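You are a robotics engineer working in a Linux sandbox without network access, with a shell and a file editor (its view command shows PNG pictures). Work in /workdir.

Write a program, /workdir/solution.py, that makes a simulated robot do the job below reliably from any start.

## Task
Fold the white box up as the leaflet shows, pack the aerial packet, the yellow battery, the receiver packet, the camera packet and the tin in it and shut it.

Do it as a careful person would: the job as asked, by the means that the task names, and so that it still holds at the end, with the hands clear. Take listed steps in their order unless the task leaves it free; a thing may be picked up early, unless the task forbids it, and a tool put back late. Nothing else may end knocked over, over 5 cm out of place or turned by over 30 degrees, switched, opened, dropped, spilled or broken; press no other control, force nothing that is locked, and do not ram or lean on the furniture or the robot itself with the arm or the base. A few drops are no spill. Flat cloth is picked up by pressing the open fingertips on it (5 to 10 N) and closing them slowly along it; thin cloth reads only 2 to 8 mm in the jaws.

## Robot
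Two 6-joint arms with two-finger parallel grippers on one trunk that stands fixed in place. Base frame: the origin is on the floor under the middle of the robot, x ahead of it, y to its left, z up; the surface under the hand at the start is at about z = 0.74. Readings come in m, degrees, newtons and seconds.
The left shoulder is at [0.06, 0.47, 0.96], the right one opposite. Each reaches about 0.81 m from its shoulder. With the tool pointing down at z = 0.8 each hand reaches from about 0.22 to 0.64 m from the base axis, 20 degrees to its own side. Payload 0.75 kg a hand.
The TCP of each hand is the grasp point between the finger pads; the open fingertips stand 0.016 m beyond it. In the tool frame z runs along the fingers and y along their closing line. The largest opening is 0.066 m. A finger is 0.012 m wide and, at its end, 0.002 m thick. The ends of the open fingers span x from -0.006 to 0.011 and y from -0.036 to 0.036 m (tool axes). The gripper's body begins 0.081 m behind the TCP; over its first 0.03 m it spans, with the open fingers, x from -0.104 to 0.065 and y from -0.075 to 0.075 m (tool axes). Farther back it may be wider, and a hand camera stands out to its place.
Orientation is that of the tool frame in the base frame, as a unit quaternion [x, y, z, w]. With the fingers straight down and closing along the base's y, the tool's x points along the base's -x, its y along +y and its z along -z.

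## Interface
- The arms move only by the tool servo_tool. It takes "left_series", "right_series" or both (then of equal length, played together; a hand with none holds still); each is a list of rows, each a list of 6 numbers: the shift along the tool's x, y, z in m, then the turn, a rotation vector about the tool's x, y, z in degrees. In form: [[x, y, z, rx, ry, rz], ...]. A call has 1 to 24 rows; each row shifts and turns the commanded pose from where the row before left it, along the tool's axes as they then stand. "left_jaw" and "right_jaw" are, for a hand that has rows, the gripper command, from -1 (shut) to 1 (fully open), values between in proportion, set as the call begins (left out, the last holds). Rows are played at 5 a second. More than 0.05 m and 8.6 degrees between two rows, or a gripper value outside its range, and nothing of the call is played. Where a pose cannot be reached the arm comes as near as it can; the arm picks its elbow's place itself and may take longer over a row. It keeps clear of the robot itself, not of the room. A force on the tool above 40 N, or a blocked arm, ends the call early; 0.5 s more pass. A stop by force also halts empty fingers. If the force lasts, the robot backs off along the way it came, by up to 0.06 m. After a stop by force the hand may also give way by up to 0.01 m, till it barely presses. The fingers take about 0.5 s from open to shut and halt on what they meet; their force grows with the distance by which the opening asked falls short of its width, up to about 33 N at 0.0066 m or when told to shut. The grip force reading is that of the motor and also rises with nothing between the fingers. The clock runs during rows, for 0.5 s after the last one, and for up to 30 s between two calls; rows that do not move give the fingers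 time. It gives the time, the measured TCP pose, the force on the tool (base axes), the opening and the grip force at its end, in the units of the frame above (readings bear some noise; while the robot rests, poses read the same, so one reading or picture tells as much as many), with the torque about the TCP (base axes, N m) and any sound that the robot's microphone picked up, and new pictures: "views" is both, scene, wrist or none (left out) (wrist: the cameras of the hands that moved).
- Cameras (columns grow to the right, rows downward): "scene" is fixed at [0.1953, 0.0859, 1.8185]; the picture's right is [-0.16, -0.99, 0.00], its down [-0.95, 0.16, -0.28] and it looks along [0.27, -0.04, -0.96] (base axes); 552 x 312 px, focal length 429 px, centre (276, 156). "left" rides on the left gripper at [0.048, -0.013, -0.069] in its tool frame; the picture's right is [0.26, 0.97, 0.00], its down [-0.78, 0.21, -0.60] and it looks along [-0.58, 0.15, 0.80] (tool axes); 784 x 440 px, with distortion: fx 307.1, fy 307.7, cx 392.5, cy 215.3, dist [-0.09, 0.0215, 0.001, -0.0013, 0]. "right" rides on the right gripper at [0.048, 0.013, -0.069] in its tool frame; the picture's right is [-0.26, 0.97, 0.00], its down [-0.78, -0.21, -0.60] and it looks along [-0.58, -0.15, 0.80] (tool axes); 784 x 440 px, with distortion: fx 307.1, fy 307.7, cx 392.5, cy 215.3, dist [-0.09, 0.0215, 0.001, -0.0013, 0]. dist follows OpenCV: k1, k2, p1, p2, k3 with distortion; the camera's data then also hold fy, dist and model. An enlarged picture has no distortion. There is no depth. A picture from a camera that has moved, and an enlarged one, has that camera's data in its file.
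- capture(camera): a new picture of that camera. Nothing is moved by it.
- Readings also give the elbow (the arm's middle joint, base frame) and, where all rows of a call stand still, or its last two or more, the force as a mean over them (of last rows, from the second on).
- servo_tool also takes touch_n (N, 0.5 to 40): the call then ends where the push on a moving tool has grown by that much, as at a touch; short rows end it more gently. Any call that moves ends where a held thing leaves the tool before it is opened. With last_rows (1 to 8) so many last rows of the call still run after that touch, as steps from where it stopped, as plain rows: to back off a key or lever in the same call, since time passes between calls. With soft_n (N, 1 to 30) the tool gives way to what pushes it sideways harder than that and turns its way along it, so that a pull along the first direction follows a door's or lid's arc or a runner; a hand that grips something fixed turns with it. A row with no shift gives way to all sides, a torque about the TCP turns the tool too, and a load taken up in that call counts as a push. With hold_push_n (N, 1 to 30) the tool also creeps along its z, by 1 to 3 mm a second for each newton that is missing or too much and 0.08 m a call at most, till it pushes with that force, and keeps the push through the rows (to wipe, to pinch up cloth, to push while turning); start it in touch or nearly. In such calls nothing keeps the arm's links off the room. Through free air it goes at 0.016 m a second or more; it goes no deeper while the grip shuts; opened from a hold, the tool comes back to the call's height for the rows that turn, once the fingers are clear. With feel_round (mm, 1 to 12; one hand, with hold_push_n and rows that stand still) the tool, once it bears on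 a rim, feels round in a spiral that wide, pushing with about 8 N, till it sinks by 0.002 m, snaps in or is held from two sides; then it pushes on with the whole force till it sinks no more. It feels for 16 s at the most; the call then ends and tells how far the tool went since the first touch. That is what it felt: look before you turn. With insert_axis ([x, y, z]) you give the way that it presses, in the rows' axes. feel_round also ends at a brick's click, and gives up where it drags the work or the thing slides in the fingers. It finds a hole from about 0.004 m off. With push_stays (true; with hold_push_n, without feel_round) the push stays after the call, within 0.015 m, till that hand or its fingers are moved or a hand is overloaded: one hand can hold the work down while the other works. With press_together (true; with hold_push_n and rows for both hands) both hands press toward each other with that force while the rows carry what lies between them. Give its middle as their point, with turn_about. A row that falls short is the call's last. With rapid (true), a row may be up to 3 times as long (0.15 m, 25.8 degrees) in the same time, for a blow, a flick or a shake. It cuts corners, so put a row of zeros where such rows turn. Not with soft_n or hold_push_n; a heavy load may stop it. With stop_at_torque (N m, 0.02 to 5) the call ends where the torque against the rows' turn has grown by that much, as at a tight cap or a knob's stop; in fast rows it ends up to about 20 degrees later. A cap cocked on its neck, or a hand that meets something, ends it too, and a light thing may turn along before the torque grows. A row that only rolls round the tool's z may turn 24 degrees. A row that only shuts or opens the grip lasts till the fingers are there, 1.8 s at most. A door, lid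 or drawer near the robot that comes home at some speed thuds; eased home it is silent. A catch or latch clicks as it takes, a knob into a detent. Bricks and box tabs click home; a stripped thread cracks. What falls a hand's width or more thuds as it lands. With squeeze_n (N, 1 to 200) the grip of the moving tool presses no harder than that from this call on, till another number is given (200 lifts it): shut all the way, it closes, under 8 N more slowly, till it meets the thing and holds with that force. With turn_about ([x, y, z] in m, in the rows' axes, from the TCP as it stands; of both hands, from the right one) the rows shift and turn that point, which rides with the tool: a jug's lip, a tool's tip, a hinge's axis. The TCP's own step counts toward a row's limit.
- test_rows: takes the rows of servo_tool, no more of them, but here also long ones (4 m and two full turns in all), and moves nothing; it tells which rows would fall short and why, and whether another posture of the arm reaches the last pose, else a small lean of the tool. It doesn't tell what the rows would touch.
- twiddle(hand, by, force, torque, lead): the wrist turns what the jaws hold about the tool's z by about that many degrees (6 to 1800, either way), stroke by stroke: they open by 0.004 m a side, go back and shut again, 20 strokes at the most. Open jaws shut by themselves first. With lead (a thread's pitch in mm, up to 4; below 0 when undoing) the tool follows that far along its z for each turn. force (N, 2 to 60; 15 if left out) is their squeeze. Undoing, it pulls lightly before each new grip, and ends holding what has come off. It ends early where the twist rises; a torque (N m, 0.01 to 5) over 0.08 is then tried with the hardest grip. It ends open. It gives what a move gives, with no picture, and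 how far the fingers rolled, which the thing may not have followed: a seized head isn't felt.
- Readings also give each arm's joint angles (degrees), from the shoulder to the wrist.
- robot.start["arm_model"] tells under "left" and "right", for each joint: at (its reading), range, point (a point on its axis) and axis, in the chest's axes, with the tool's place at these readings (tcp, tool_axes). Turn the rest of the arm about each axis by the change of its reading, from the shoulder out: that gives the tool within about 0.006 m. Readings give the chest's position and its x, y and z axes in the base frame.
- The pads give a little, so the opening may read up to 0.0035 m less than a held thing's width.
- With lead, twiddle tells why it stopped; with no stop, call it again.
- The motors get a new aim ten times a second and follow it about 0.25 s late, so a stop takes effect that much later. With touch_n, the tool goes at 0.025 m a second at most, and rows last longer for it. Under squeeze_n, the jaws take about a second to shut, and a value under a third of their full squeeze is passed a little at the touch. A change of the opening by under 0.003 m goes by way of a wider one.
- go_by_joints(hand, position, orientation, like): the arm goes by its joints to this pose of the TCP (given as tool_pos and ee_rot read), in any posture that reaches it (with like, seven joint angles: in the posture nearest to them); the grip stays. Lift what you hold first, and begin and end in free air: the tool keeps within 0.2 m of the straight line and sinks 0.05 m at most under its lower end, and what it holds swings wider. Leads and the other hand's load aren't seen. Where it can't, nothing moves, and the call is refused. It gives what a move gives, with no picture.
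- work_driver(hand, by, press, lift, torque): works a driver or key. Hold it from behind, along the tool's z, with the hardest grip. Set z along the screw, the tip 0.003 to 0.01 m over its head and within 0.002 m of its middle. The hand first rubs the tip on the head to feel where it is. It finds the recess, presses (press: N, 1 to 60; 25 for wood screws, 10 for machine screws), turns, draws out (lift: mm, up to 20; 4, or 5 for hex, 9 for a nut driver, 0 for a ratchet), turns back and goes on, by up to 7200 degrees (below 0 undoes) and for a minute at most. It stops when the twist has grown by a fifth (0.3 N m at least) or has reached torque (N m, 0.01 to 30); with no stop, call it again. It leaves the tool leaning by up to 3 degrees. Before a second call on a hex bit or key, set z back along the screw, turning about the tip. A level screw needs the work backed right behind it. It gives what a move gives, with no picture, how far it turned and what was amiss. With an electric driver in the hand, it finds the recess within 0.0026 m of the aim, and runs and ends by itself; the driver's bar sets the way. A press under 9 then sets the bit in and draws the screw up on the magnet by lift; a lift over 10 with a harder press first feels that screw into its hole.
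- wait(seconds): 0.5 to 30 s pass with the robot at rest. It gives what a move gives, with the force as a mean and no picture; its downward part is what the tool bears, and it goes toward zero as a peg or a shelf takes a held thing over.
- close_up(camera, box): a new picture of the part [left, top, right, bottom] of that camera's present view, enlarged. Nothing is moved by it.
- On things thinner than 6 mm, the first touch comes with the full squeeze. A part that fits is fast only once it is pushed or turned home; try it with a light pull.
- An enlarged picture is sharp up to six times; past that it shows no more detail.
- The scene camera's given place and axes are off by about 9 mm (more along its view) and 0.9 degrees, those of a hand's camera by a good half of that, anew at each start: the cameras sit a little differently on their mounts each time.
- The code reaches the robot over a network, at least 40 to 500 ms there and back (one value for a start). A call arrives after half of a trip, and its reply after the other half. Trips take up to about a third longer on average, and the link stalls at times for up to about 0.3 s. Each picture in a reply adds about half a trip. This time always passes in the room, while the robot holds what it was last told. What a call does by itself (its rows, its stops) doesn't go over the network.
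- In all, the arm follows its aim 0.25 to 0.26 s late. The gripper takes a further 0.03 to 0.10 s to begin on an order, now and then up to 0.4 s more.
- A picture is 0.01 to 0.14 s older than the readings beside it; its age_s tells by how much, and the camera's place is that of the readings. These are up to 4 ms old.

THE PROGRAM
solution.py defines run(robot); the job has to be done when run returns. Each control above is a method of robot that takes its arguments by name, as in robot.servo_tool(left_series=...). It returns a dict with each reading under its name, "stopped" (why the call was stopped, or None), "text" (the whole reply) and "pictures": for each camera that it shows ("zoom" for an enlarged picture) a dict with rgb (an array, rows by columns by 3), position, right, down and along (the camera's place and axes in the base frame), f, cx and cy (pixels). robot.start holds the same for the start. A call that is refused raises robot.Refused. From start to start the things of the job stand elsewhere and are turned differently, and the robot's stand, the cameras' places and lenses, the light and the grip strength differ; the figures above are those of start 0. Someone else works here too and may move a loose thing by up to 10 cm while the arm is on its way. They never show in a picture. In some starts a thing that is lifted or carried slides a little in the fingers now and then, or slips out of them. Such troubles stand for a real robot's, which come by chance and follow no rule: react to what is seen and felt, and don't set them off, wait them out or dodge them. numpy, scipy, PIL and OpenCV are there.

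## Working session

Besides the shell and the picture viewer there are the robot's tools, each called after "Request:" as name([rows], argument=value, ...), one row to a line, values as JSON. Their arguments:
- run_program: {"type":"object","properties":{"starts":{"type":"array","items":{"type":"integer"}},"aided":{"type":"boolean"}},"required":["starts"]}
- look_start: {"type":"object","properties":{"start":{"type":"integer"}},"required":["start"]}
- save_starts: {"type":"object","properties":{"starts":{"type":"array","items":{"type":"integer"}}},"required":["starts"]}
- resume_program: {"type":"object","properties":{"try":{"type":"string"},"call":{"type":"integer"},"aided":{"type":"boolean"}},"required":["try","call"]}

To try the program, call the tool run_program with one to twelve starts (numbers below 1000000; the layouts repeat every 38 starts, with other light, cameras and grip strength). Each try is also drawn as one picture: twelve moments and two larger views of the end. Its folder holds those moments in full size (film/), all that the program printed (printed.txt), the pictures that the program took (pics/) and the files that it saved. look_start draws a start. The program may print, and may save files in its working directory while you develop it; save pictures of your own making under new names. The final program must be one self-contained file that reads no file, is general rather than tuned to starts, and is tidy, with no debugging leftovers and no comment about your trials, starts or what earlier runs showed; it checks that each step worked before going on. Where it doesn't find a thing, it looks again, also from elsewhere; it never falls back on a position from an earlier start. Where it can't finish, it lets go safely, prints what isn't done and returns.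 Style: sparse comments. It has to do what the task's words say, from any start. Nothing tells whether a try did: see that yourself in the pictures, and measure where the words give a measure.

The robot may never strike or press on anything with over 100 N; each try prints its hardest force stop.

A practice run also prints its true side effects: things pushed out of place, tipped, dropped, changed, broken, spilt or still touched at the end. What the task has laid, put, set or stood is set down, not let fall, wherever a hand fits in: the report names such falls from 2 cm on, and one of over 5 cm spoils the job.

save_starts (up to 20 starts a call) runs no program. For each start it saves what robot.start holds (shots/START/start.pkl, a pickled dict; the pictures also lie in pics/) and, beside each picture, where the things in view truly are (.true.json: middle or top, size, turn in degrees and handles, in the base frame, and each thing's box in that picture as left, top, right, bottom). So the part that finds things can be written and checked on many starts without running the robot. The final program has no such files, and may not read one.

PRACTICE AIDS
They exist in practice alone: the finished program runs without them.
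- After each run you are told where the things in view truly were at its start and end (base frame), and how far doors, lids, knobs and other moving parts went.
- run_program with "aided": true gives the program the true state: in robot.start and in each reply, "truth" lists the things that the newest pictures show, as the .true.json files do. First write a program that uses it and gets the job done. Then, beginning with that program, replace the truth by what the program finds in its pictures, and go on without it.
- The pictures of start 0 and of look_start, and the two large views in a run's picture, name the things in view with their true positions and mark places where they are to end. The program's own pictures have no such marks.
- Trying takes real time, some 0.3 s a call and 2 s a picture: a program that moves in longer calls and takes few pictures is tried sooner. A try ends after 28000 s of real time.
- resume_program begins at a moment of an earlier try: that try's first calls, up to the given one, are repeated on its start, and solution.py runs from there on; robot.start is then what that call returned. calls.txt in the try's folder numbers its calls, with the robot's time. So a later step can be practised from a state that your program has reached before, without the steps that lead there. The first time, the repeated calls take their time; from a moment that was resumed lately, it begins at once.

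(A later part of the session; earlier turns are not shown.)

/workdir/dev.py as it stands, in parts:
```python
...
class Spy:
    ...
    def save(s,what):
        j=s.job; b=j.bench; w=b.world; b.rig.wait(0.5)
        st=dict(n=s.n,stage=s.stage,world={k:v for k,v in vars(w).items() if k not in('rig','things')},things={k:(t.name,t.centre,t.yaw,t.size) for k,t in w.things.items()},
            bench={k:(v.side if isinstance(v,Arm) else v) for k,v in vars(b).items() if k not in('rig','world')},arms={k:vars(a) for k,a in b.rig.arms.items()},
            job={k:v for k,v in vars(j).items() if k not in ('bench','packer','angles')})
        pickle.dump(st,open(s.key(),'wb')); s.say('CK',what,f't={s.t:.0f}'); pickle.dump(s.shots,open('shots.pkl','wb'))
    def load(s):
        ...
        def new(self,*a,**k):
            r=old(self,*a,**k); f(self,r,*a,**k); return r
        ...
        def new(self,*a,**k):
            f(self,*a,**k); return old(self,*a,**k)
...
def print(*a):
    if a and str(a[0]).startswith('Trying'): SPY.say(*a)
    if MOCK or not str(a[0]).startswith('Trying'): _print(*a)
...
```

```bash
cd /workdir; cat eye.py
```

```text
from box import *

# ---------------------------------------------------------------- seeing

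# Colours as log(red / green) and log(green / blue), counted from the table's.
COLOURS = {'table': (0, 0), 'tape': (0.1, 0.07), 'white': (-0.2, -0.3), 'slate': (-0.42, -0.5),
           'aerial packet': (0.73, -0.35), 'yellow battery': (-0.08, 0.6), 'receiver packet': (0.32, 0.28),
           'camera packet': (-0.64, -0.8), 'tin': (-1.1, 0.17)}


class View:
    """A hand camera's picture and its lens. Poses of cameras are in millimetres."""

    def __init__(self, picture, arm):
        self.side, self.joints, self.width = arm.side, arm.joints, arm.width
        self.soft = cv2.GaussianBlur(picture['rgb'].astype(np.float32), (0, 0), 0.7)
        self.focal = np.array([picture['f'], picture.get('fy', picture['f'])])
        self.centre = np.array([picture['cx'], picture['cy']]) - 0.5
        self.dist = np.array(picture.get('dist', np.zeros(5)), float)
        self.open = np.ones(self.soft.shape[:2], np.uint8)

    def project(self, points, pose):
        d = (points - pose[0]) @ pose[1]
        x, y = np.moveaxis(d[..., :2] / np.maximum(d[..., 2:], 1e-3), -1, 0)
        k1, k2, p1, p2, _ = self.dist
        r = np.minimum(x * x + y * y, 4)
        g = 1 + k1 * r + k2 * r * r
        bent = np.stack([x * g + 2 * p1 * x * y + p2 * (r + 2 * x * x), y * g + p1 * (r + 2 * y * y) + 2 * p2 * x * y], -1)
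        return self.centre + self.focal * bent

    def on_level(self, pixel, pose, height):
        K = np.array([[self.focal[0], 0, self.centre[0]], [0, self.focal[1], self.centre[1]], [0, 0, 1]])
        ray = pose[1] @ np.r_[cv2.undistortPoints(np.array([[pixel]], float), K, self.dist)[0, 0], 1]
        return pose[0] + ray * (height - pose[0][2]) / ray[2]

    def mask_fingers(self, mount):
        for s in (-1, 1):
            corners = [(x, s * (self.width * 500 + y), 17 - d) for d in np.linspace(0, 75, 16)
                       for x in (-3 - 0.37 * d, 9 + 0.22 * d) for y in (0.1 * min(d, 35) - 1, 3 + 0.46 * d)]
            outline = np.clip(self.project(np.array(corners), mount), -3000, 3000).astype(np.int32)
            cv2.fillConvexPoly(self.open, cv2.convexHull(outline), 0)
        self.open = cv2.erode(self.open, np.ones((7, 7), np.uint8), borderValue=0)

    @staticmethod
    def sample(image, pixels):
        at = np.clip(np.round(pixels), 0, np.array(image.shape[1::-1]) - 1).astype(int)
        return image[at[..., 1], at[..., 0]]

    def shows(self, pixels):
        return self.sample(self.open, pixels) > 0

    def chroma(self):
        return -np.diff(np.log(self.soft + 10) + 0.15 * np.square(np.maximum(self.soft - 190, 0) / 55), axis=2)

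    def table_colour(self):
        """The chroma of the brown that prevails in the picture."""
        chroma = self.chroma()
        return np.median(chroma[(chroma > [0.08, 0.15]).all(2) & (self.soft[..., 0] > 50)], axis=0)

    def masks(self, tint):
        chroma = self.chroma() - tint
        nearest = np.argmin([np.square(chroma - np.float32(c)).sum(2) for c in COLOURS.values()], axis=0)
        masks = {name: (nearest == i) & (self.soft.max(2) > 20) for i, name in enumerate(COLOURS)}
        masks['table'] |= masks['tape']
        masks['white'] &= self.soft[..., 2] > 1.1 * np.median(self.soft[..., 2][masks['table']])
        return masks

    def across(self, points, along, out, pose):
        """Pixels of edge points, the unit normals there, and how a point's shift moves it along its normal."""
        uv = self.project(points, pose)
        slopes = np.stack([self.project(points + 0.05 * e, pose) - uv for e in np.eye(3)], -1) / 0.05
        t = np.einsum('nij,nj->ni', slopes, along)
        n = np.c_[t[:, 1], -t[:, 0]] / (np.linalg.norm(t, axis=1)[:, None] + 1e-9)
        n *= np.sign(np.einsum('ni,nij,nj->n', n, slopes, out))[:, None]
        return uv, n, np.einsum('ni,nij->nj', n, slopes)

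    def profiles(self, uv, n, reach):
        at = (uv[:, None] + np.arange(-reach, reach + 1)[None, :, None] * n[:, None]).astype(np.float32)
        return cv2.remap(self.soft, at[..., 0], at[..., 1], cv2.INTER_LINEAR, borderMode=cv2.BORDER_REPLICATE)


def peak(score, slope):
    """Per row: the best column, refined on the slope and counted from the middle, and its score."""
    i = np.arange(len(score))
    k = np.clip(score.argmax(1), 2, score.shape[1] - 3)
    k = k - 1 + np.stack([slope[i, k + d] for d in (-1, 0, 1)], 1).argmax(1)
    a, b, c = (slope[i, k + d] for d in (-1, 0, 1))
    return k - score.shape[1] // 2 + np.clip(0.5 * (a - c) / np.minimum(a - 2 * b + c, -1e-6), -1, 1), score.max(1)


def solve(J, miss, weight, prior, offset):
    """One step of weighted least squares against a prior's precision; also the covariance that is left."""
    cover = np.linalg.inv(J.T @ (J * weight[:, None]) + prior)
    return cover @ (J.T @ (weight * miss) - prior @ offset), cover


def given_mount(side):
    s = SIGN[side]
    return np.array([47.8, 12.7 * s, -68.8]), frame([-0.5767, -0.1532 * s, 0.8025], np.array([-0.2562 * s, 0.9666, 0]))


def find_mount(view):
    """The hand camera's pose in the tool frame, from the outline of the fingers, after the number of points that fit it."""
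    given, width = given_mount(view.side), view.width
    points, along, out = [], [], []
    for y in (-1, 1):
        for start, way, length, normal in (((-0.4, 0, 15.8), (1, 0, 0), 7, Z), ((-2.6, 0.2, 13.8), (-0.37, 0.1, -1), 20, -X),
                                           ((8.9, 3.4, 11.8), (0.2, 0.455, -1), 18, X)):
            way = np.array(way) * [1, y, 1]
            points += [np.multiply(start, [1, y, 1]) + [0, y * width * 500, 0] + t * way for t in np.linspace(0, length, 8)]
            along += [way] * 8
            out += [normal] * 8
    points, along, out = np.array(points), np.array(along), np.array(out)
    best, prior = (0, given), np.diag(np.array([5, 4, 6, 0.003, 0.003, 0.005]) ** -2)
    for guess in ((0, 0, 0), (6, 0, 0), (-6, 0, 0), (0, 0, 8), (0, 0, -8)):
        x = np.r_[guess, 0.0, 0, 0]
        for reach in (35, 25, 15, 10, 6, 4, 4):
            pose = given[0] + x[:3], rexp(x[3:]) @ given[1]
            uv, n, g = view.across(points, along, out, pose)
            grey = view.profiles(uv, n, reach + 2).mean(2)
            miss, score = peak(np.log((grey[:, 4:] + 12) / (grey[:, :-4] + 12)), grey[:, 3:-1] - grey[:, 1:-3])
            J, loose = np.c_[-g, np.cross(g, points - pose[0])], max(0.4, reach / 4 - 1)
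            x += solve(J, miss, (score > 0.3) / (loose ** 2 + miss ** 2), prior, x)[0]
        hits = ((score > 0.3) & (abs(miss) < 0.8)).sum()
        best = max(best, (hits, (given[0] + x[:3], rexp(x[3:]) @ given[1])), key=lambda c: c[0])
    return best


NAMES = list(PANELS)


def cut_edges():
    """Points along the blank's cut edges: panel number (twice), place, direction and outward normal."""
    shapes = {name: np.array(panel[3], np.float32) for name, panel in PANELS.items()}
    rows = []
    for i, (name, shape) in enumerate(shapes.items()):
        joined = [shapes[k] for k in PANELS if PANELS[k][0] == name or PANELS[name][0] == k]
        for a, b in zip(shape.astype(float), np.roll(shape, -1, 0).astype(float)):
            length = np.linalg.norm(b - a)
            t = (b - a) / length
            n = np.array([t[1], -t[0]])
            n *= -cv2.pointPolygonTest(shape, tuple((a + b) / 2 + 0.5 * n), False)
            count = int(length / 5)
            for k in range(count if length > 8 else 0):
                p = a + t * (2 + (length - 4) * (k + 0.5) / count)
                if all(cv2.pointPolygonTest(other, tuple(p + 0.5 * n), True) < -0.7 for other in joined):
                    rows.append([i, i, *p, 0, *t, 0, *n, 0])
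    rows += [[0, 0, s * x, y, 0, 1, 0, 0, 0, out, 0] for s in (-1, 1) for x in range(42, 72, 7) for y, out in ((-77.7, 1), (-73, -1))]
    return rows + [[0, 0, s * x, -75.3, 0, 0, 1, 0, s * out, 0, 0] for s in (-1, 1) for x, out in ((37.6, 1), (74.4, -1))]


def crease_edges():
    """The same for either side of each crease, with the number of the panel beyond it in second place."""
    rows = []
    for i, (parent, crease, out, outline) in list(enumerate(PANELS.values()))[1:]:
        along, corners = np.cross(Z, out), np.c_[outline, np.zeros(len(outline))] - [*crease, 0]
        span = corners[corners @ out < 1] @ along
        for t in np.arange(span.min() + 4, span.max() - 3, 7):
            for pair, way in (((i, NAMES.index(parent)), -out), ((NAMES.index(parent), i), out)):
                rows.append([*pair, *([*crease, 0] + t * along + 0.5 * way), *along, *way])
    return rows


EDGES = np.array(cut_edges() + crease_edges())


def carried(name):
    """The panels that turn with this one."""
    return [name] + [k for child in NAMES if PANELS[child][0] == name for k in carried(child)]


def among(owner, names):
    return np.isin(owner, [NAMES.index(k) for name in names for k in carried(name)])


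def outline_masks():
    masks = np.zeros((len(NAMES), 540, 320), np.uint8)
    for mask, name in zip(masks, NAMES):
        cv2.fillPoly(mask, [np.round(np.array(PANELS[name][3]) + [160, 200]).astype(np.int32)], 1)
    return masks


MASKS = outline_masks()


def hidden(points, eye, frames, owners=None):
    """Which points lie behind a panel other than their owners, seen from the eye."""
    covered = np.zeros(len(points), bool)
    for i, (R, p) in enumerate(frames):
        a, b = (eye - p) @ R, (points - p) @ R
        for face in (0.2, CARD - 0.2):
            t = (face - a[2]) / (b[:, 2] - a[2] + 1e-9)
            hit = np.clip(np.round(a[:2] + t[:, None] * (b[:, :2] - a[:2]) + [160, 200]), 0, [319, 539]).astype(int)
            covered |= (t > 0) & (t < 0.995) & (MASKS[i, hit[:, 1], hit[:, 0]] > 0) & (owners is None or (owners != i).all(1))
    return covered


class Edges:
    """The points of the box's cut edges and outline that a camera should see, for given crease angles."""

    def __init__(self, view, pose, angles, balls, skip=()):
        self.view, self.pose, self.frames = view, pose, [panel_frame(name, angles) for name in NAMES]
        owners, (flat, along, out) = EDGES[:, :2].astype(int), np.split(EDGES[:, 2:], 3, axis=1)
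        owner, beyond = owners.T
        turns, shifts = (np.array([f[k] for f in self.frames]) for k in (0, 1))
        R = turns[owner]
        points = np.einsum('nij,nj->ni', R, flat) + shifts[owner]
        far = np.linalg.norm(points - pose[0], axis=1)
        facing, next_facing = ((((pose[0] - points) * turns[k, :, 2]).sum(1) - CARD / 2) / far for k in (owner, beyond))
        points += CARD * (facing > -0.12)[:, None] * R[:, :, 2]
        out = np.where(abs(facing[:, None]) < 0.12, -Z, out)
        shown = ((points - pose[0]) @ pose[1][:, 2] > 0.45 * far) & view.shows(view.project(points, pose)) & ~among(owner, skip)
        shown &= (owner == beyond) | (facing < -0.15) & (next_facing > 0.03)
        shown[shown] = ~hidden(points[shown], pose[0], self.frames, owners[shown]) & ~behind(points[shown], pose[0], balls)
        self.points, self.owner = points[shown], owner[shown]
        along, out = (np.einsum('nij,nj->ni', R[shown], v[shown]) for v in (along, out))
        self.pixels, self.normals, self.slopes = view.across(self.points, along, out, pose)

    def jacobian(self, moves, names):
        """How the points move across their edges with the camera's moves and with these creases."""
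        J = [np.c_[-self.slopes, np.cross(self.slopes, self.points - self.pose[0])] @ moves]
        for name in names:
            R, p = self.frames[NAMES.index(name)]
            axis, pivot = R @ np.cross(PANELS[name][2], Z), R @ [*PANELS[name][1], CARD / 2] + p
            J.append(np.radians((np.cross(axis, self.points - pivot) * self.slopes).sum(1) * among(self.owner, [name]))[:, None])
        return np.hstack(J)

    def measure(self, loose):
        """How far across each edge white card meets brown or, on top of the box, a dark gap; and whether it does."""
        reach = int(2.2 * loose.max()) + 1
        v = self.view.profiles(self.pixels, self.normals, reach + 3) + 6
        blue, brown = v[..., 2], np.log(v[..., 0] / v[..., 2])
        outer = np.maximum(brown[:, 6:], brown[:, 5:-1])
        slope = (blue[:, 2:-4] - blue[:, 4:-2]) / (blue[:, :-6] + blue[:, 6:])
        edge = (outer - brown[:, :-6] > 0.2) & (blue[:, :-6] > 45) & (blue[:, :-6] > 1.25 * blue[:, 5:-1]) & (v[:, 5:-1, 0] > 40)
        edge |= (self.points[:, 2:] > 30) & (blue[:, :-6] > 80) & (blue[:, :-6] > 2.2 * blue[:, 4:-2])
        near = np.exp(-0.125 * (np.arange(-reach, reach + 1) / loose[:, None]) ** 2)
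        miss, score = peak(np.where(edge & (near > 0.5), np.minimum(slope, 0.25), 0) * near, slope)
        return miss, score > 0.05

    def support(self, loose=2.5):
        """How well the picture bears these edges out; here a sharp step of any kind counts for something."""
        if len(self.points) < 8:
            return 0
        miss, found = self.measure(np.full(len(self.points), loose))
        v = np.log(self.view.profiles(self.pixels, self.normals, 5)[..., 2] + 12)
        step = (abs(v[:, 2:] - v[:, :-2]) * np.exp(-0.5 * (np.arange(-4, 5) / loose) ** 2)).max(1)
        sharp = np.clip((step - 0.08) / 0.15, 0, 1) * (self.points[:, 2] > 8)
        return (np.maximum(found * np.exp(-0.5 * (miss / loose) ** 2), 0.7 * sharp) - 0.3).sum()


class Fit:
    """Fits the box's edges to a picture.

    place(x) is the camera's pose in the box frame after a change x of some unknowns, whose covariance is cover;
    doubt gives the spread of each crease angle that is to be found as well; guess is a camera pose to begin from."""

    def __init__(self, view, place, cover, angles, doubt, balls, guess=None, skip=()):
        self.angles, self.free = dict(angles), list(doubt)
        n = len(cover)
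        before = np.diag(np.r_[np.zeros(n), np.square([doubt[k] for k in self.free])])
        before[:n, :n] = cover
        prior, x = np.linalg.inv(before), np.zeros(len(before))
        self.share, self.count, self.good = 0, 0, False
        for scale in (() if guess is None else (None,) * 3) + (1, 1, 0.7, 0.5, 0.3, 0.2, 0.1, 0.05, 0, 0):
            self.pose = place(x[:n])
            if scale in (None, 1):
                moves = np.array([np.r_[p - self.pose[0], rlog(R @ self.pose[1].T)]
                                  for p, R in map(place, x[:n] + np.eye(n) * 0.01)]).T / 0.01
            self.edges = edges = Edges(view, self.pose, self.angles, balls, skip)
            if len(edges.points) < 8:
                return
            J = edges.jacobian(moves, self.free)
            if scale is None:
                miss = ((view.project(edges.points, guess) - edges.pixels) * edges.normals).sum(1)
                x += solve(J, miss, np.full(len(J), 0.002), prior, x)[0]
                continue
            spread = np.sqrt(((J @ before) * J).sum(1))
            loose = np.hypot(np.minimum(scale * spread, 20 if guess is None else 10 * scale), 1.5)
            miss, found = edges.measure(loose)
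            step = np.zeros(len(x))
            for _ in range(4):
                step, after = solve(J, miss, 0.3 * found / ((0.45 * loose) ** 2 + (miss - J @ step) ** 2), prior, x)
            x += step
            self.angles.update({k: angles[k] + v for k, v in zip(self.free, x[n:])})
        self.hits = found & (abs(miss - J @ step) < 1.5)
        self.share, self.count = self.hits.mean(), self.hits.sum()
        self.good = self.share > 0.3 and self.count > 10
        self.change, self.cover = x[:n], after[:n, :n]


def behind(points, eye, balls):
    """Which points lie behind one of the balls, seen from the eye."""
    sight, centres = points - eye, balls[:, :3] - eye
    t = np.clip(sight @ centres.T / np.square(sight).sum(1)[:, None], 0, 1)
    return (np.linalg.norm(t[..., None] * sight[:, None] - centres, axis=2) < balls[:, 3]).any(1)


CELL = 4
GRID = np.stack(np.meshgrid(np.arange(0, 900, CELL), np.arange(-700, 700, CELL), [TABLE * 1000], indexing='ij'), -1)[:, :, 0]
WITHIN = (abs(GRID[..., 0] - 400) < 180) & (abs(GRID[..., 1]) < 280)


def from_above(view, pose, mask):
    """A mask of the picture, laid on the table."""
    pixels = view.project(GRID, pose)
    return view.sample(mask, pixels) & view.shows(pixels) & ((GRID - pose[0]) @ pose[1][:, 2] > 0)


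def outlines(angles):
    """Each panel's corners in the box frame."""
    frames = {name: panel_frame(name, angles) for name in NAMES}
    return {name: np.array([(x, y, CARD / 2) for x, y in PANELS[name][3]]) @ R.T + p for name, (R, p) in frames.items()}


def match_outline(white, brown, shapes, eye, centre, yaws):
    """The place and turn at which the shapes, seen from the eye, part white from brown best."""
    best, half = (-np.inf, None), 90
    signed = white.astype(np.float32) - brown
    for yaw in yaws:
        mask = np.zeros((2 * half + 1,) * 2, np.float32)
        for shape in shapes:
            corners = shape @ rz(yaw).T + centre
            corners = eye + (corners - eye) * ((centre[2] - eye[2]) / (corners[:, 2] - eye[2]))[:, None]
            cv2.fillPoly(mask, [np.round((corners - centre)[:, 1::-1] / CELL + half).astype(np.int32)], 1)
        score = cv2.filter2D(signed, -1, mask - cv2.GaussianBlur(mask, (0, 0), 4), borderType=cv2.BORDER_CONSTANT)
        score -= cv2.filter2D(brown.astype(np.float32), -1, 0.05 * mask, borderType=cv2.BORDER_CONSTANT)
        i = np.unravel_index(np.where(WITHIN, score, -np.inf).argmax(), score.shape)
        best = max(best, (score[i], np.r_[GRID[i][:2], yaw]), key=lambda c: c[0])
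    return best[1]


SIZES = {'aerial packet': (96, 24, 22), 'yellow battery': (64, 30, 21), 'receiver packet': (54, 38, 20),
         'camera packet': (48, 36, 22), 'tin': (43, 43, 22)}
BEARINGS = np.array([(cos(a), sin(a)) for a in range(0, 360, 15)])


class Thing:
    """One of the things to pack: its middle (mm, base frame), the turn of its length, and its size as it lies."""

    def __init__(self, name, centre, yaw, size):
        self.name, self.centre, self.yaw, self.size = name, np.array(centre, float), yaw, np.array(size, float)
        self.round = name == 'tin' and size[0] == size[1]

    def corners(self):
        flat = BEARINGS if self.round else [(1, 1), (-1, 1), (-1, -1), (1, -1)]
        return np.array([(x, y, z) for z in (-1, 1) for x, y in flat]) * self.size / 2 @ rz(self.yaw).T + self.centre

    def edges(self):
        top = np.split(self.corners(), 2)[1]
        return top if self.round else np.linspace(top, np.roll(top, 1, 0), 10)[1:].reshape(-1, 3)

    def covers(self, point):
        return (abs((point - self.centre) @ rz(self.yaw))[:2] < self.size[:2] / 2).all()


def fit_thing(name, view, pose, outline, level):
    """The thing whose outline comes nearest to a patch of its colour, and the misfit in millimetres."""
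    length, width, height = SIZES[name]
    extent = (outline @ BEARINGS.T).max(0)
    best = (np.inf, None)
    for handicap, size in ((0, (length, width, height)), (0.7, (length, height, width))):
        middle = view.on_level(outline.mean(0), pose, level + size[2] / 2)
        scale = (middle - pose[0]) @ pose[1][:, 2] / view.focal[0]

        def misses(x):
            corners = Thing(name, middle + [x[0], x[1], 0], x[2], size).corners()
            return np.r_[((view.project(corners, pose) @ BEARINGS.T).max(0) + x[3] - extent) * scale, x[3] * scale]

        def evenness(yaw):
            miss = misses([0, 0, yaw, 0])[:-1]
            return np.square(miss + np.roll(miss, len(miss) // 2)).sum()

        found = least_squares(misses, [0, 0, min(range(0, 180, 12), key=evenness), 0], diff_step=0.01, max_nfev=20)
        thing = Thing(name, middle + [*found.x[:2], 0], found.x[2], size)
        best = min(best, (handicap + math.sqrt(np.square(found.fun).mean()), thing), key=lambda c: c[0])
    return best


class World:
    """What is known of the arms' joint offsets, the box's place and angles, and the things around it."""

    PARTS = {'left': slice(0, 6), 'right': slice(6, 12)}

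    def __init__(self, rig):
        self.rig = rig
        self.state = np.r_[np.zeros(12), 400, 0, 0]
        self.cover = np.diag(np.square([0.7, 0.7, 0.7, 2.5, 2, 2.5] * 2 + [1, 1, 1]))
        self.angles = dict.fromkeys(NAMES, 0.0)
        self.mirror = np.eye(3)
        self.mounts, self.clearest, self.tints, self.things = {}, {}, {}, {}

    @property
    def place(self):
        return self.state[12:]

    @property
    def origin(self):
        return np.r_[self.place[:2], TABLE * 1000]

    @property
    def R(self):
        return rz(self.place[2]) @ self.mirror

    def to_base(self, points):
        return self.origin + np.asarray(points, float) @ self.R.T

    def to_box(self, points):
        return (points - self.origin) @ self.R

    def loosen(self, shift, turn):
        """The box may have moved by about so many millimetres and degrees."""
        self.cover[12:, 12:] += np.diag(np.square([shift, shift, turn]))

    def camera(self, view, state=None):
        p, R = forward(view.side, view.joints + (self.state if state is None else state)[self.PARTS[view.side]])
        mount = self.mounts[view.side]
        return p * 1000 + R @ mount[0], R @ mount[1]

    def in_box(self, pose, place):
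        turn = self.mirror @ rz(place[2]).T
        return turn @ (pose[0] - [*place[:2], TABLE * 1000]), turn @ pose[1]

    def fit(self, view, doubt=None, angles=None, guess=None, skip=()):
        def place(x):
            state = self.state + x[:15]
            p, R = self.camera(view, state)
            return self.in_box((p + x[15:18], rexp(np.radians(x[18:])) @ R), state[12:])

        cover = np.diag(np.square([0] * 15 + [0.7] * 3 + [0.25] * 3))
        cover[:15, :15] = self.cover
        return Fit(view, place, cover, {**self.angles, **(angles or {})}, doubt or {}, self.other_hand(view), guess, skip)

    def other_hand(self, view):
        return np.c_[self.to_box(1000 * view.balls[:, :3]), 1000 * view.balls[:, 3]]

    def scan(self, view, options):
        """The fit for the best of some options for crease angles; those near what was expected count a little more."""
        def surprise(angles):
            return 0.08 * sum(abs(angles[name] - self.angles[name]) for name in names)

        names, balls = list(options[0]), self.other_hand(view)
        fixed = self.fit(view, skip=names)
        if fixed.count < 30:
            fixed = self.fit(view, dict.fromkeys(names, 4))
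        options = options + [{name: self.angles[name] for name in names}]
        best = sorted(options, key=lambda o: surprise(o) - Edges(view, fixed.pose, {**self.angles, **o}, balls).support())[:3]
        fits = [self.fit(view, dict.fromkeys(names, 3), option, fixed.pose) for option in best]
        return max(fits, key=lambda fit: fit.edges.support(1.5) - surprise(fit.angles))

    def accept(self, fit):
        self.state, self.cover = self.state + fit.change[:15], fit.cover[:15, :15]
        self.angles.update(fit.angles)
        for side, arm in self.rig.arms.items():
            arm.correct(self.state[self.PARTS[side]])

    def search(self, view):
        """Where the box seems to lie in a wide view, whatever was thought before."""
        pose, masks = self.camera(view), view.masks(self.tints[view.side])
        shapes = [shape @ self.mirror for shape in outlines(self.angles).values()]
        white, brown = (from_above(view, pose, masks[k]) for k in ('white', 'table'))
        rough = match_outline(white, brown, shapes, pose[0], self.origin, range(-90, 90, 6))
        return match_outline(white, brown, shapes, pose[0], np.r_[rough[:2], TABLE * 1000], rough[2] + np.arange(-4, 5, 2))

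    def footprint(self, place, margin):
        """The cells of the table within a margin of the box, if it lay at this place."""
        mask = np.ones(GRID.shape[:2], np.uint8)
        for shape in outlines(self.angles).values():
            corners = (shape @ (rz(place[2]) @ self.mirror).T)[:, :2] + place[:2] - GRID[0, 0, :2]
            cv2.fillPoly(mask, [np.round(corners[:, ::-1] / CELL).astype(np.int32)], 0)
        return cv2.distanceTransform(mask, cv2.DIST_L2, 5) * CELL < margin

    def leaflet_foot(self, view):
        """Points (base frame) of the near edge of what is white behind the flat blank."""
        white = from_above(view, self.camera(view), view.masks(self.tints[view.side])['white'])
        white &= ~self.footprint(self.place, 18) & (GRID[..., 0] > 470) & (abs(GRID[..., 1]) < 450)
        white = cv2.morphologyEx(white.astype(np.uint8), cv2.MORPH_OPEN, np.ones((3, 3), np.uint8))
        _, labels, stats, _ = cv2.connectedComponentsWithStats(white)
        white = (white > 0) & (stats[labels, cv2.CC_STAT_AREA] > 150)
        columns = np.flatnonzero(white.any(0))
        return GRID[white.argmax(0)[columns], columns, :2]

    def spot_things(self, view):
        """The things that show whole in a picture."""
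        pose, masks, seen = self.camera(view), view.masks(self.tints[view.side]), {}
        for name in SIZES:
            mask = cv2.morphologyEx(masks[name].astype(np.uint8), cv2.MORPH_OPEN, np.ones((2, 2), np.uint8), anchor=(0, 0))
            mask = masks[name] & (cv2.dilate(mask, np.ones((3, 3), np.uint8)) > 0)
            count, labels, stats, _ = cv2.connectedComponentsWithStats(cv2.dilate(mask.astype(np.uint8), np.ones((5, 5), np.uint8)))
            fits = []
            for i in 1 + np.argsort(-stats[1:, cv2.CC_STAT_AREA])[:3]:
                outline = cv2.convexHull(np.argwhere(mask & (labels == i))[:, ::-1].astype(np.int32))[:, 0].astype(float)
                if cv2.contourArea(outline.astype(np.float32)) > 150 and view.shows(outline).all():
                    x, y, _ = self.to_box(view.on_level(outline.mean(0), pose, TABLE * 1000 + 12))
                    fits.append(fit_thing(name, view, pose, outline, TABLE * 1000 + CARD * (abs(x) < 100 and -80 < y < 280)))
            fits = [f for f in fits if min(np.linalg.norm(f[1].centre - 1000 * p) for p in SHOULDER.values()) < 800]
            misfit, thing = min(fits, key=lambda c: c[0], default=(np.inf, None))
            if misfit < 2.6:
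                seen[name] = thing
        return seen
```

```bash
cd /workdir; ls runs/062_start5/pics | head -5; ls runs/062_start5/pics | wc -l; python3 - <<'E'
import pickle,numpy as np
from PIL import Image
S=pickle.load(open('runs/062_start5/shots.pkl','rb'))
for i,s in enumerate(S):
    if 925<s['n']<1000: print(i,s['n'],s['side'],s['caller'],np.round(s['joints']))
E
cat runs/062_start5/printed.txt | tail -30 | cut -c1-300
```

```text
000_left.json
000_left.png
000_right.json
000_right.png
000_scene.json
192
65 929 right ['pack_one', 'transfer', 'close_look'] [ 42.  44.  62.   2.  75. -45.]
66 934 left ['pack_one', 'transfer', 'close_look'] [ 6. 48. 51. -0. 81. 84.]
67 944 left ['pack_one', 'transfer', 'close_look'] [ 6. 51. 50. -0. 82. 86.]
68 947 left ['pack_one', 'transfer', 'close_look'] [ 6. 30. 94. -2. 36. 88.]
69 950 left ['search', 'attempt', 'wide_view'] [ 12.  11.  76.   7. 109.  10.]
70 953 left ['pack_one', 'transfer', 'close_look'] [ 6. 48. 51. -0. 82. 85.]
71 964 left ['pack_one', 'transfer', 'close_look'] [ 6. 51. 50. -1. 82. 87.]
72 967 left ['pack_one', 'transfer', 'close_look'] [ 6. 30. 94. -2. 36. 88.]
73 970 left ['search', 'attempt', 'wide_view'] [ 12.  11.  76.   6. 109.  10.]
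74 973 left ['pack_one', 'transfer', 'close_look'] [ 6. 48. 52.  0. 81. 84.]
75 997 left ['pack_one', 'transfer', 'close_look'] [ 61.  56.  39.   0.  79. -33.]
1165   TRACK FAILED
1168   TRACK FAILED
1175 FAILED Trouble('it would not stay') ensure:1883 < lid:1936 < run:2099
```

View /workdir/runs/062_start5/film/10_1287s.png

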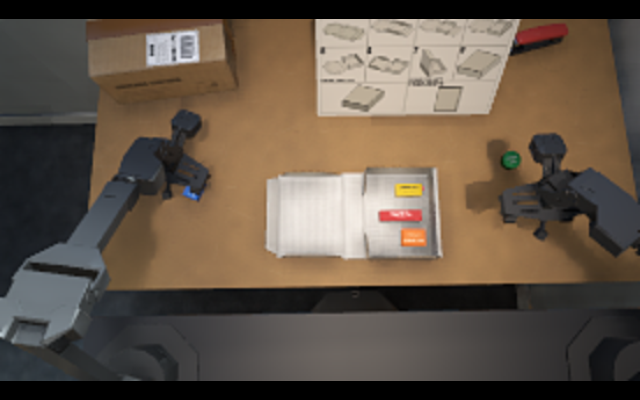

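```bash
cd /workdir; python3 - <<'E'
import pickle,numpy as np,glob,json
S=pickle.load(open('runs/062_start5/shots.pkl','rb'))
for t in S[69]['truth']:
    if 'white box' not in t['name']: print({k:v for k,v in t.items() if k!='box'})
for d in sorted(glob.glob('shots/*'),key=lambda x:int(x.split('/')[1])):
    T=json.load(open(glob.glob(d+'/pics/*scene.true.json')[0]))
    T=T if isinstance(T,list) else T.get('things',T)
    c=[t for t in T if t['name']=='spares box' or 'carton' in t['name']]
    th=[(t['name'][:3],round(t['centre'][0]*1000),round(t['centre'][1]*1000)) for t in T if t['name'].split()[-1] in('packet','battery','tin') and t['centre'][0]>0.54]
    print(d[6:],[(np.round(np.array(t['centre'])*1000).astype(int).tolist(),np.round(np.array(t['size'])*1000).astype(int).tolist(),round(t['yaw'])) for t in c],th)
E
```

```text
{'name': 'aerial packet', 'centre': [0.391, -0.065, 0.754], 'size': [0.096, 0.024, 0.022], 'yaw': -90.0, 'tilt': 0, 'foot_top_z': [0.743, 0.765]}
{'name': 'yellow battery', 'centre': [0.452, -0.09, 0.753], 'size': [0.067, 0.03, 0.021], 'yaw': -91.0, 'tilt': 0, 'foot_top_z': [0.743, 0.764]}
{'name': 'receiver packet', 'centre': [0.634, 0.43, 0.75], 'size': [0.054, 0.038, 0.02], 'yaw': -98.0, 'tilt': 0, 'foot_top_z': [0.74, 0.76]}
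{'name': 'camera packet', 'centre': [0.463, 0.415, 0.751], 'size': [0.048, 0.036, 0.022], 'yaw': 157.0, 'tilt': 0, 'foot_top_z': [0.74, 0.762]}
{'name': 'tin', 'centre': [0.52, -0.335, 0.751], 'size': [0.043, 0.043, 0.022], 'yaw': -77.0, 'tilt': 0, 'foot_top_z': [0.74, 0.762]}
0 [] [('tin', 592, -320)]
1 [] []
2 [] [('cam', 614, 237)]
3 [] [('aer', 592, 356), ('yel', 613, -311)]
4 [] [('tin', 609, -253)]
5 [] [('rec', 634, 430), ('tin', 563, -208)]
6 [] [('aer', 553, 349), ('tin', 555, -362)]
7 [] [('aer', 553, 230), ('rec', 618, 365)]
8 [] [('yel', 543, -446), ('rec', 575, 346)]
9 [] [('aer', 555, 364)]
10 [] [('aer', 542, 458)]
11 [] [('aer', 568, 382), ('tin', 605, -226)]
12 [] [('aer', 642, 190)]
13 [] [('rec', 563, 361)]
14 [] [('aer', 597, 324), ('yel', 652, -323)]
15 [] [('rec', 605, 168), ('cam', 676, 132)]
16 [] [('cam', 606, 221)]
17 [] []
18 [] [('aer', 607, 366), ('yel', 558, -426)]
19 [] []
20 [] []
21 [] [('aer', 587, 349), ('yel', 593, -285)]
22 [] [('cam', 580, 454)]
23 [] []
24 [] [('cam', 561, 234)]
25 [] [('yel', 641, -454)]
26 [] []
27 [] []
28 [] [('aer', 695, 252), ('tin', 551, -391)]
29 [] []
30 [] []
31 [] []
32 [] [('yel', 541, -366)]
33 [] [('aer', 567, 172), ('cam', 605, 72)]
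34 [] []
35 [] [('aer', 566, 279), ('rec', 675, 311)]
36 [] [('aer', 581, 215), ('yel', 612, -409)]
37 [] []
```

```bash
cd /workdir; python3 - <<'E'
from PIL import Image,ImageDraw
import glob
ids=[28,15,5,35,4,17,27,29,32,34,36,37]
W,H=552,312
im=Image.new('RGB',(W*3,H*4))
for i,k in enumerate(ids):
    p=Image.open([f for f in glob.glob(f'shots/{k}/pics/*scene.png')][0]).convert('RGB'); ImageDraw.Draw(p).text((5,5),str(k),fill=(255,255,0)); im.paste(p,(W*(i%3),H*(i//3)))
im.save('v/m.png')
E
```

```text
(no output)
```

View /workdir/v/m.png

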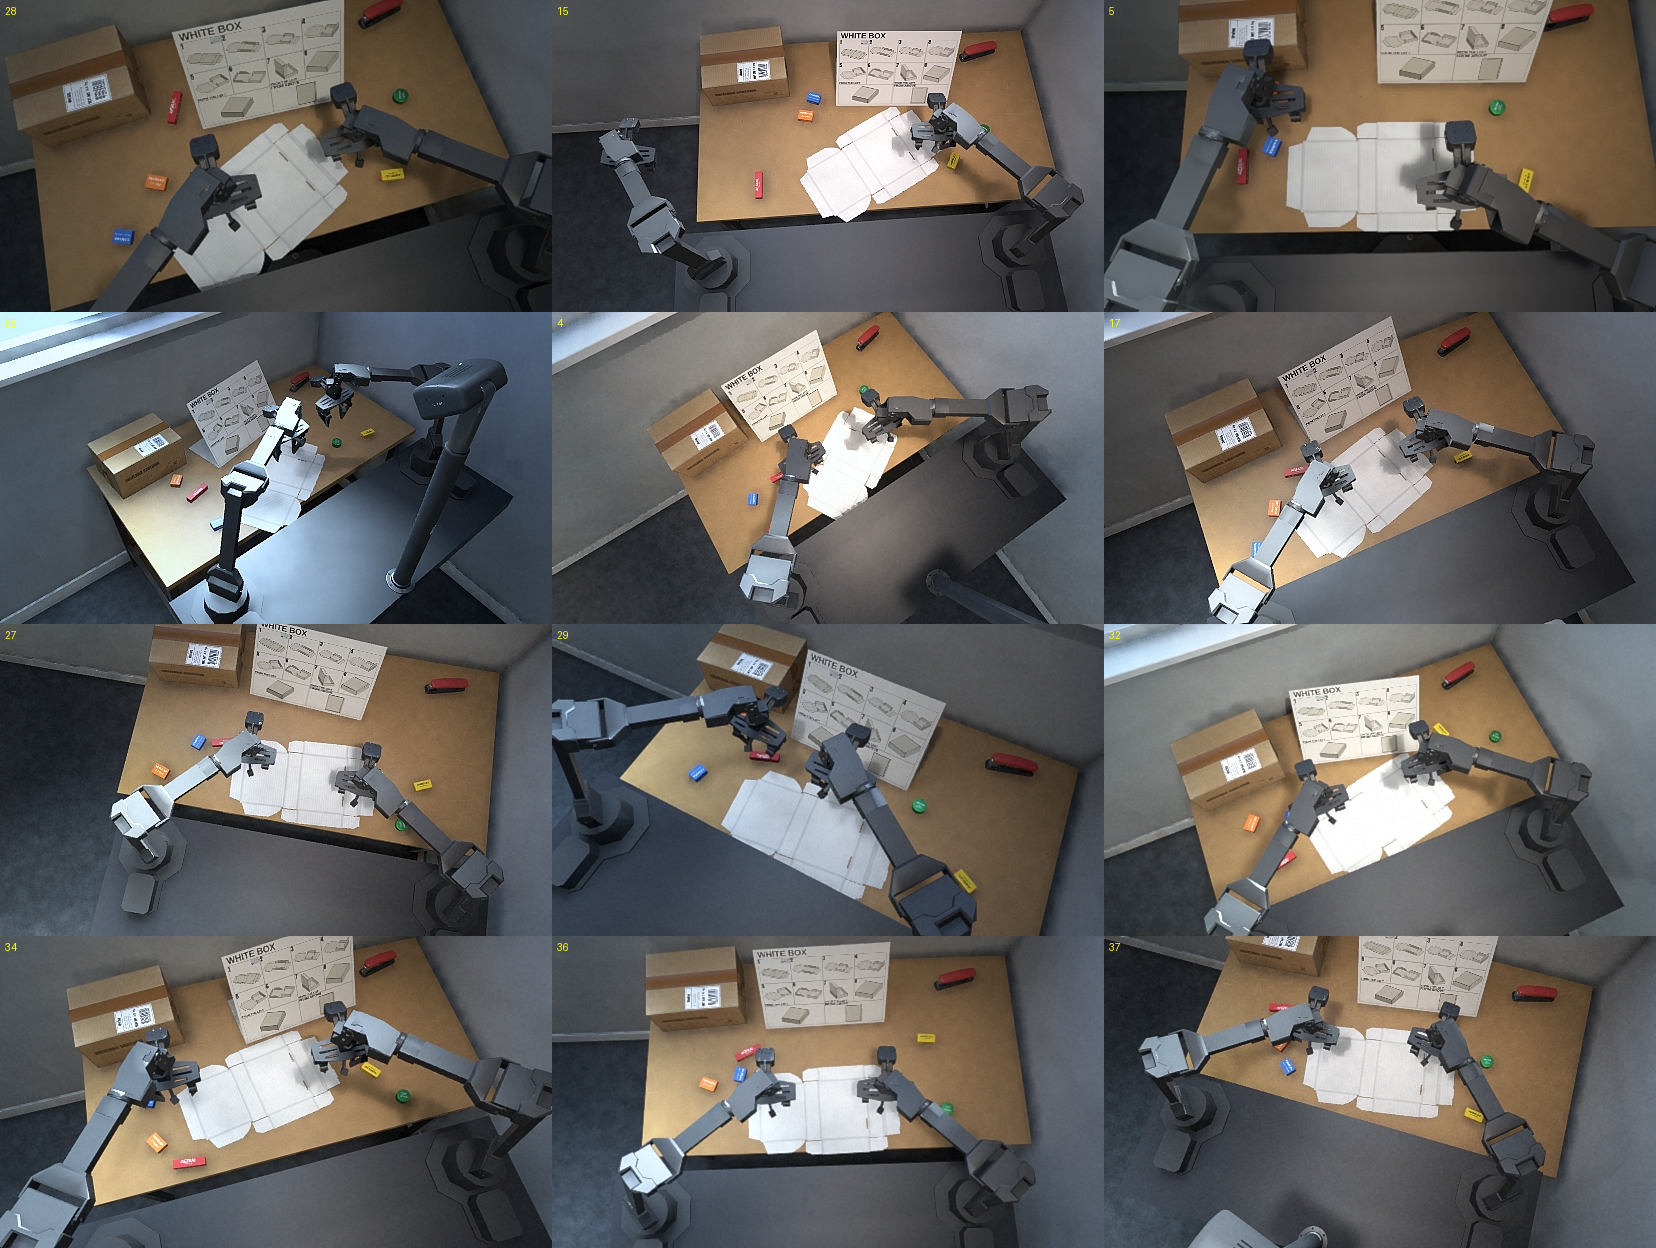

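```bash
cd /workdir; for s in 26 25 5 16 22 19; do echo "== $s"; grep " roll " runs/062_start$s/log.txt | sed -n '5,13p' | cut -c11-; done; grep -l draw_near runs/*/log.txt
```

```text
== 26
91/29/6 s83,0 e92,90 r29 g-1 m[-1 -3] L[1 -2] F[-2 -0]
91/37/9 s83,0 e93,91 r24 g-1 m[2 -3] L[-0 -10] F[-2 6]
91/53/10 s84,0 e98,106 r21 g-1 m[1 -1] L[7 -10] F[-6 5]
91/63/12 s84,0 e99,107 r21 g-1 m[-0 -2] L[7 -10] F[-7 9]
91/64/29 s85,0 e99,103 r26 g0 m[-2 -1] L[1 -10] F[-3 13]
91/77/34 s88,0 e95,95 r28 g1 m[0 3] L[3 -8] F[-2 8]
88/91/32 s89,0 e91,91 r34 g1 m[-0 3] L[-2 -3] F[-0 5]
88/97/35 s90,0 e90,90 r33 g1 m[-1 -2] L[-6 -6] F[6 1]
89/97/56 s90,0 e90,90 r29 g2 m[2 -3] L[0 -14] F[2 7]
== 25
91/32/6 s85,0 e92,92 r26 g-1 m[-1 -1] L[0 -0] F[-3 0]
91/41/10 s85,0 e93,93 r26 g-1 m[-1 -3] L[-1 -2] F[-3 3]
91/50/10 s85,0 e94,93 r23 g-0 m[1 -4] L[-2 -9] F[0 6]
91/69/9 s86,0 e98,98 r19 g-1 m[2 0] L[4 -8] F[-3 3]
91/71/18 s86,0 e98,98 r23 g-1 m[0 -1] L[5 -9] F[-7 13]
90/87/24 s89,0 e93,93 r31 g0 m[-2 5] L[0 -6] F[-0 5]
87/94/20 s90,0 e89,89 r33 g0 m[-1 -3] L[-0 -8] F[3 -0]
88/97/37 s90,0 e90,90 r30 g1 m[2 -2] L[1 -16] F[2 8]
89/97/58 s90,0 e90,90 r36 g2 m[-0 4] L[-1 -10] F[1 2]
== 5
91/30/5 s84,83 e92,93 r26 g-2 m[-1 -1] L[2 -1] F[-2 -0]
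91/39/9 s84,83 e95,94 r25 g-2 m[-1 -2] L[1 -2] F[-3 3]
91/49/10 s84,83 e97,96 r24 g-2 m[-1 -3] L[1 -4] F[-2 5]
91/61/11 s84,84 e98,98 r22 g-1 m[-1 -3] L[-0 -6] F[-1 6]
91/66/17 s85,85 e99,99 r23 g-1 m[0 -4] L[-0 -8] F[-4 13]
91/78/22 s88,88 e98,98 r27 g-1 m[1 -1] L[5 -10] F[-5 13]
91/98/21 s90,90 e93,93 r33 g0 m[-2 2] L[-0 -6] F[-1 6]
90/98/38 s90,90 e91,90 r33 g-0 m[-0 2] L[-4 -3] F[4 3]
90/98/54 s90,90 e90,90 r31 g0 m[1 -0] L[-1 -3] F[0 5]
== 16
91/31/6 s85,86 e92,91 r26 g-1 m[-1 -1] L[1 -0] F[-3 0]
91/41/10 s85,86 e92,92 r26 g-0 m[-1 -3] L[0 -2] F[-4 3]
91/51/11 s85,86 e94,93 r25 g-0 m[-1 -4] L[-1 -5] F[-2 5]
90/65/11 s86,86 e94,94 r23 g-0 m[-1 -3] L[-5 -10] F[2 7]
88/92/10 s90,89 e94,91 r24 g1 m[1 4] L[3 -6] F[-2 5]
89/96/10 s90,90 e92,91 r30 g1 m[-1 2] L[-3 -4] F[0 5]
88/98/20 s90,90 e90,90 r31 g1 m[1 -2] L[-2 -5] F[-1 9]
88/98/36 s90,90 e90,90 r32 g1 m[0 -1] L[-1 -6] F[-1 8]
89/98/50 s90,90 e90,90 r33 g1 m[-1 0] L[-2 -5] F[0 5]
== 22
90/31/6 s84,85 e92,91 r28 g-0 m[-1 -3] L[-2 -4] F[-0 2]
91/40/8 s83,85 e100,103 r21 g-0 m[2 -1] L[7 -6] F[-5 1]
92/52/10 s83,85 e106,111 r22 g-0 m[-0 -3] L[7 -7] F[-6 3]
91/66/11 s84,85 e104,99 r23 g-0 m[-3 -2] L[-1 -10] F[2 7]
91/88/7 s90,89 e98,94 r24 g1 m[-1 2] L[3 -4] F[-3 6]
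89/93/9 s90,90 e94,92 r29 g-0 m[-1 1] L[-1 -4] F[-1 4]
88/98/18 s90,90 e90,90 r32 g0 m[0 -1] L[2 -7] F[-5 8]
88/97/36 s90,90 e90,90 r33 g1 m[-1 -1] L[0 -8] F[-3 -1]
90/98/51 s90,90 e90,90 r30 g0 m[1 -2] L[-2 -13] F[3 4]
== 19
90/32/6 s86,85 e92,92 r26 g-0 m[-1 -1] L[-1 -3] F[-2 2]
91/43/9 s86,85 e94,93 r22 g-0 m[1 -0] L[2 -4] F[-4 4]
91/55/10 s86,85 e95,94 r22 g-0 m[0 -1] L[2 -4] F[-3 5]
91/66/10 s86,86 e96,96 r22 g-0 m[-1 -2] L[1 -5] F[-3 4]
91/79/11 s87,87 e97,98 r22 g-0 m[1 -0] L[2 -5] F[-5 10]
91/82/15 s88,88 e97,98 r27 g-0 m[-0 -3] L[2 -7] F[-6 11]
91/98/18 s91,90 e93,93 r31 g-1 m[-1 1] L[1 -7] F[-2 9]
91/98/36 s91,90 e92,92 r34 g0 m[-2 2] L[-4 -5] F[3 5]
89/97/51 s90,90 e90,90 r31 g-0 m[1 -2] L[1 -7] F[-0 3]
runs/057_start33/log.txt
```

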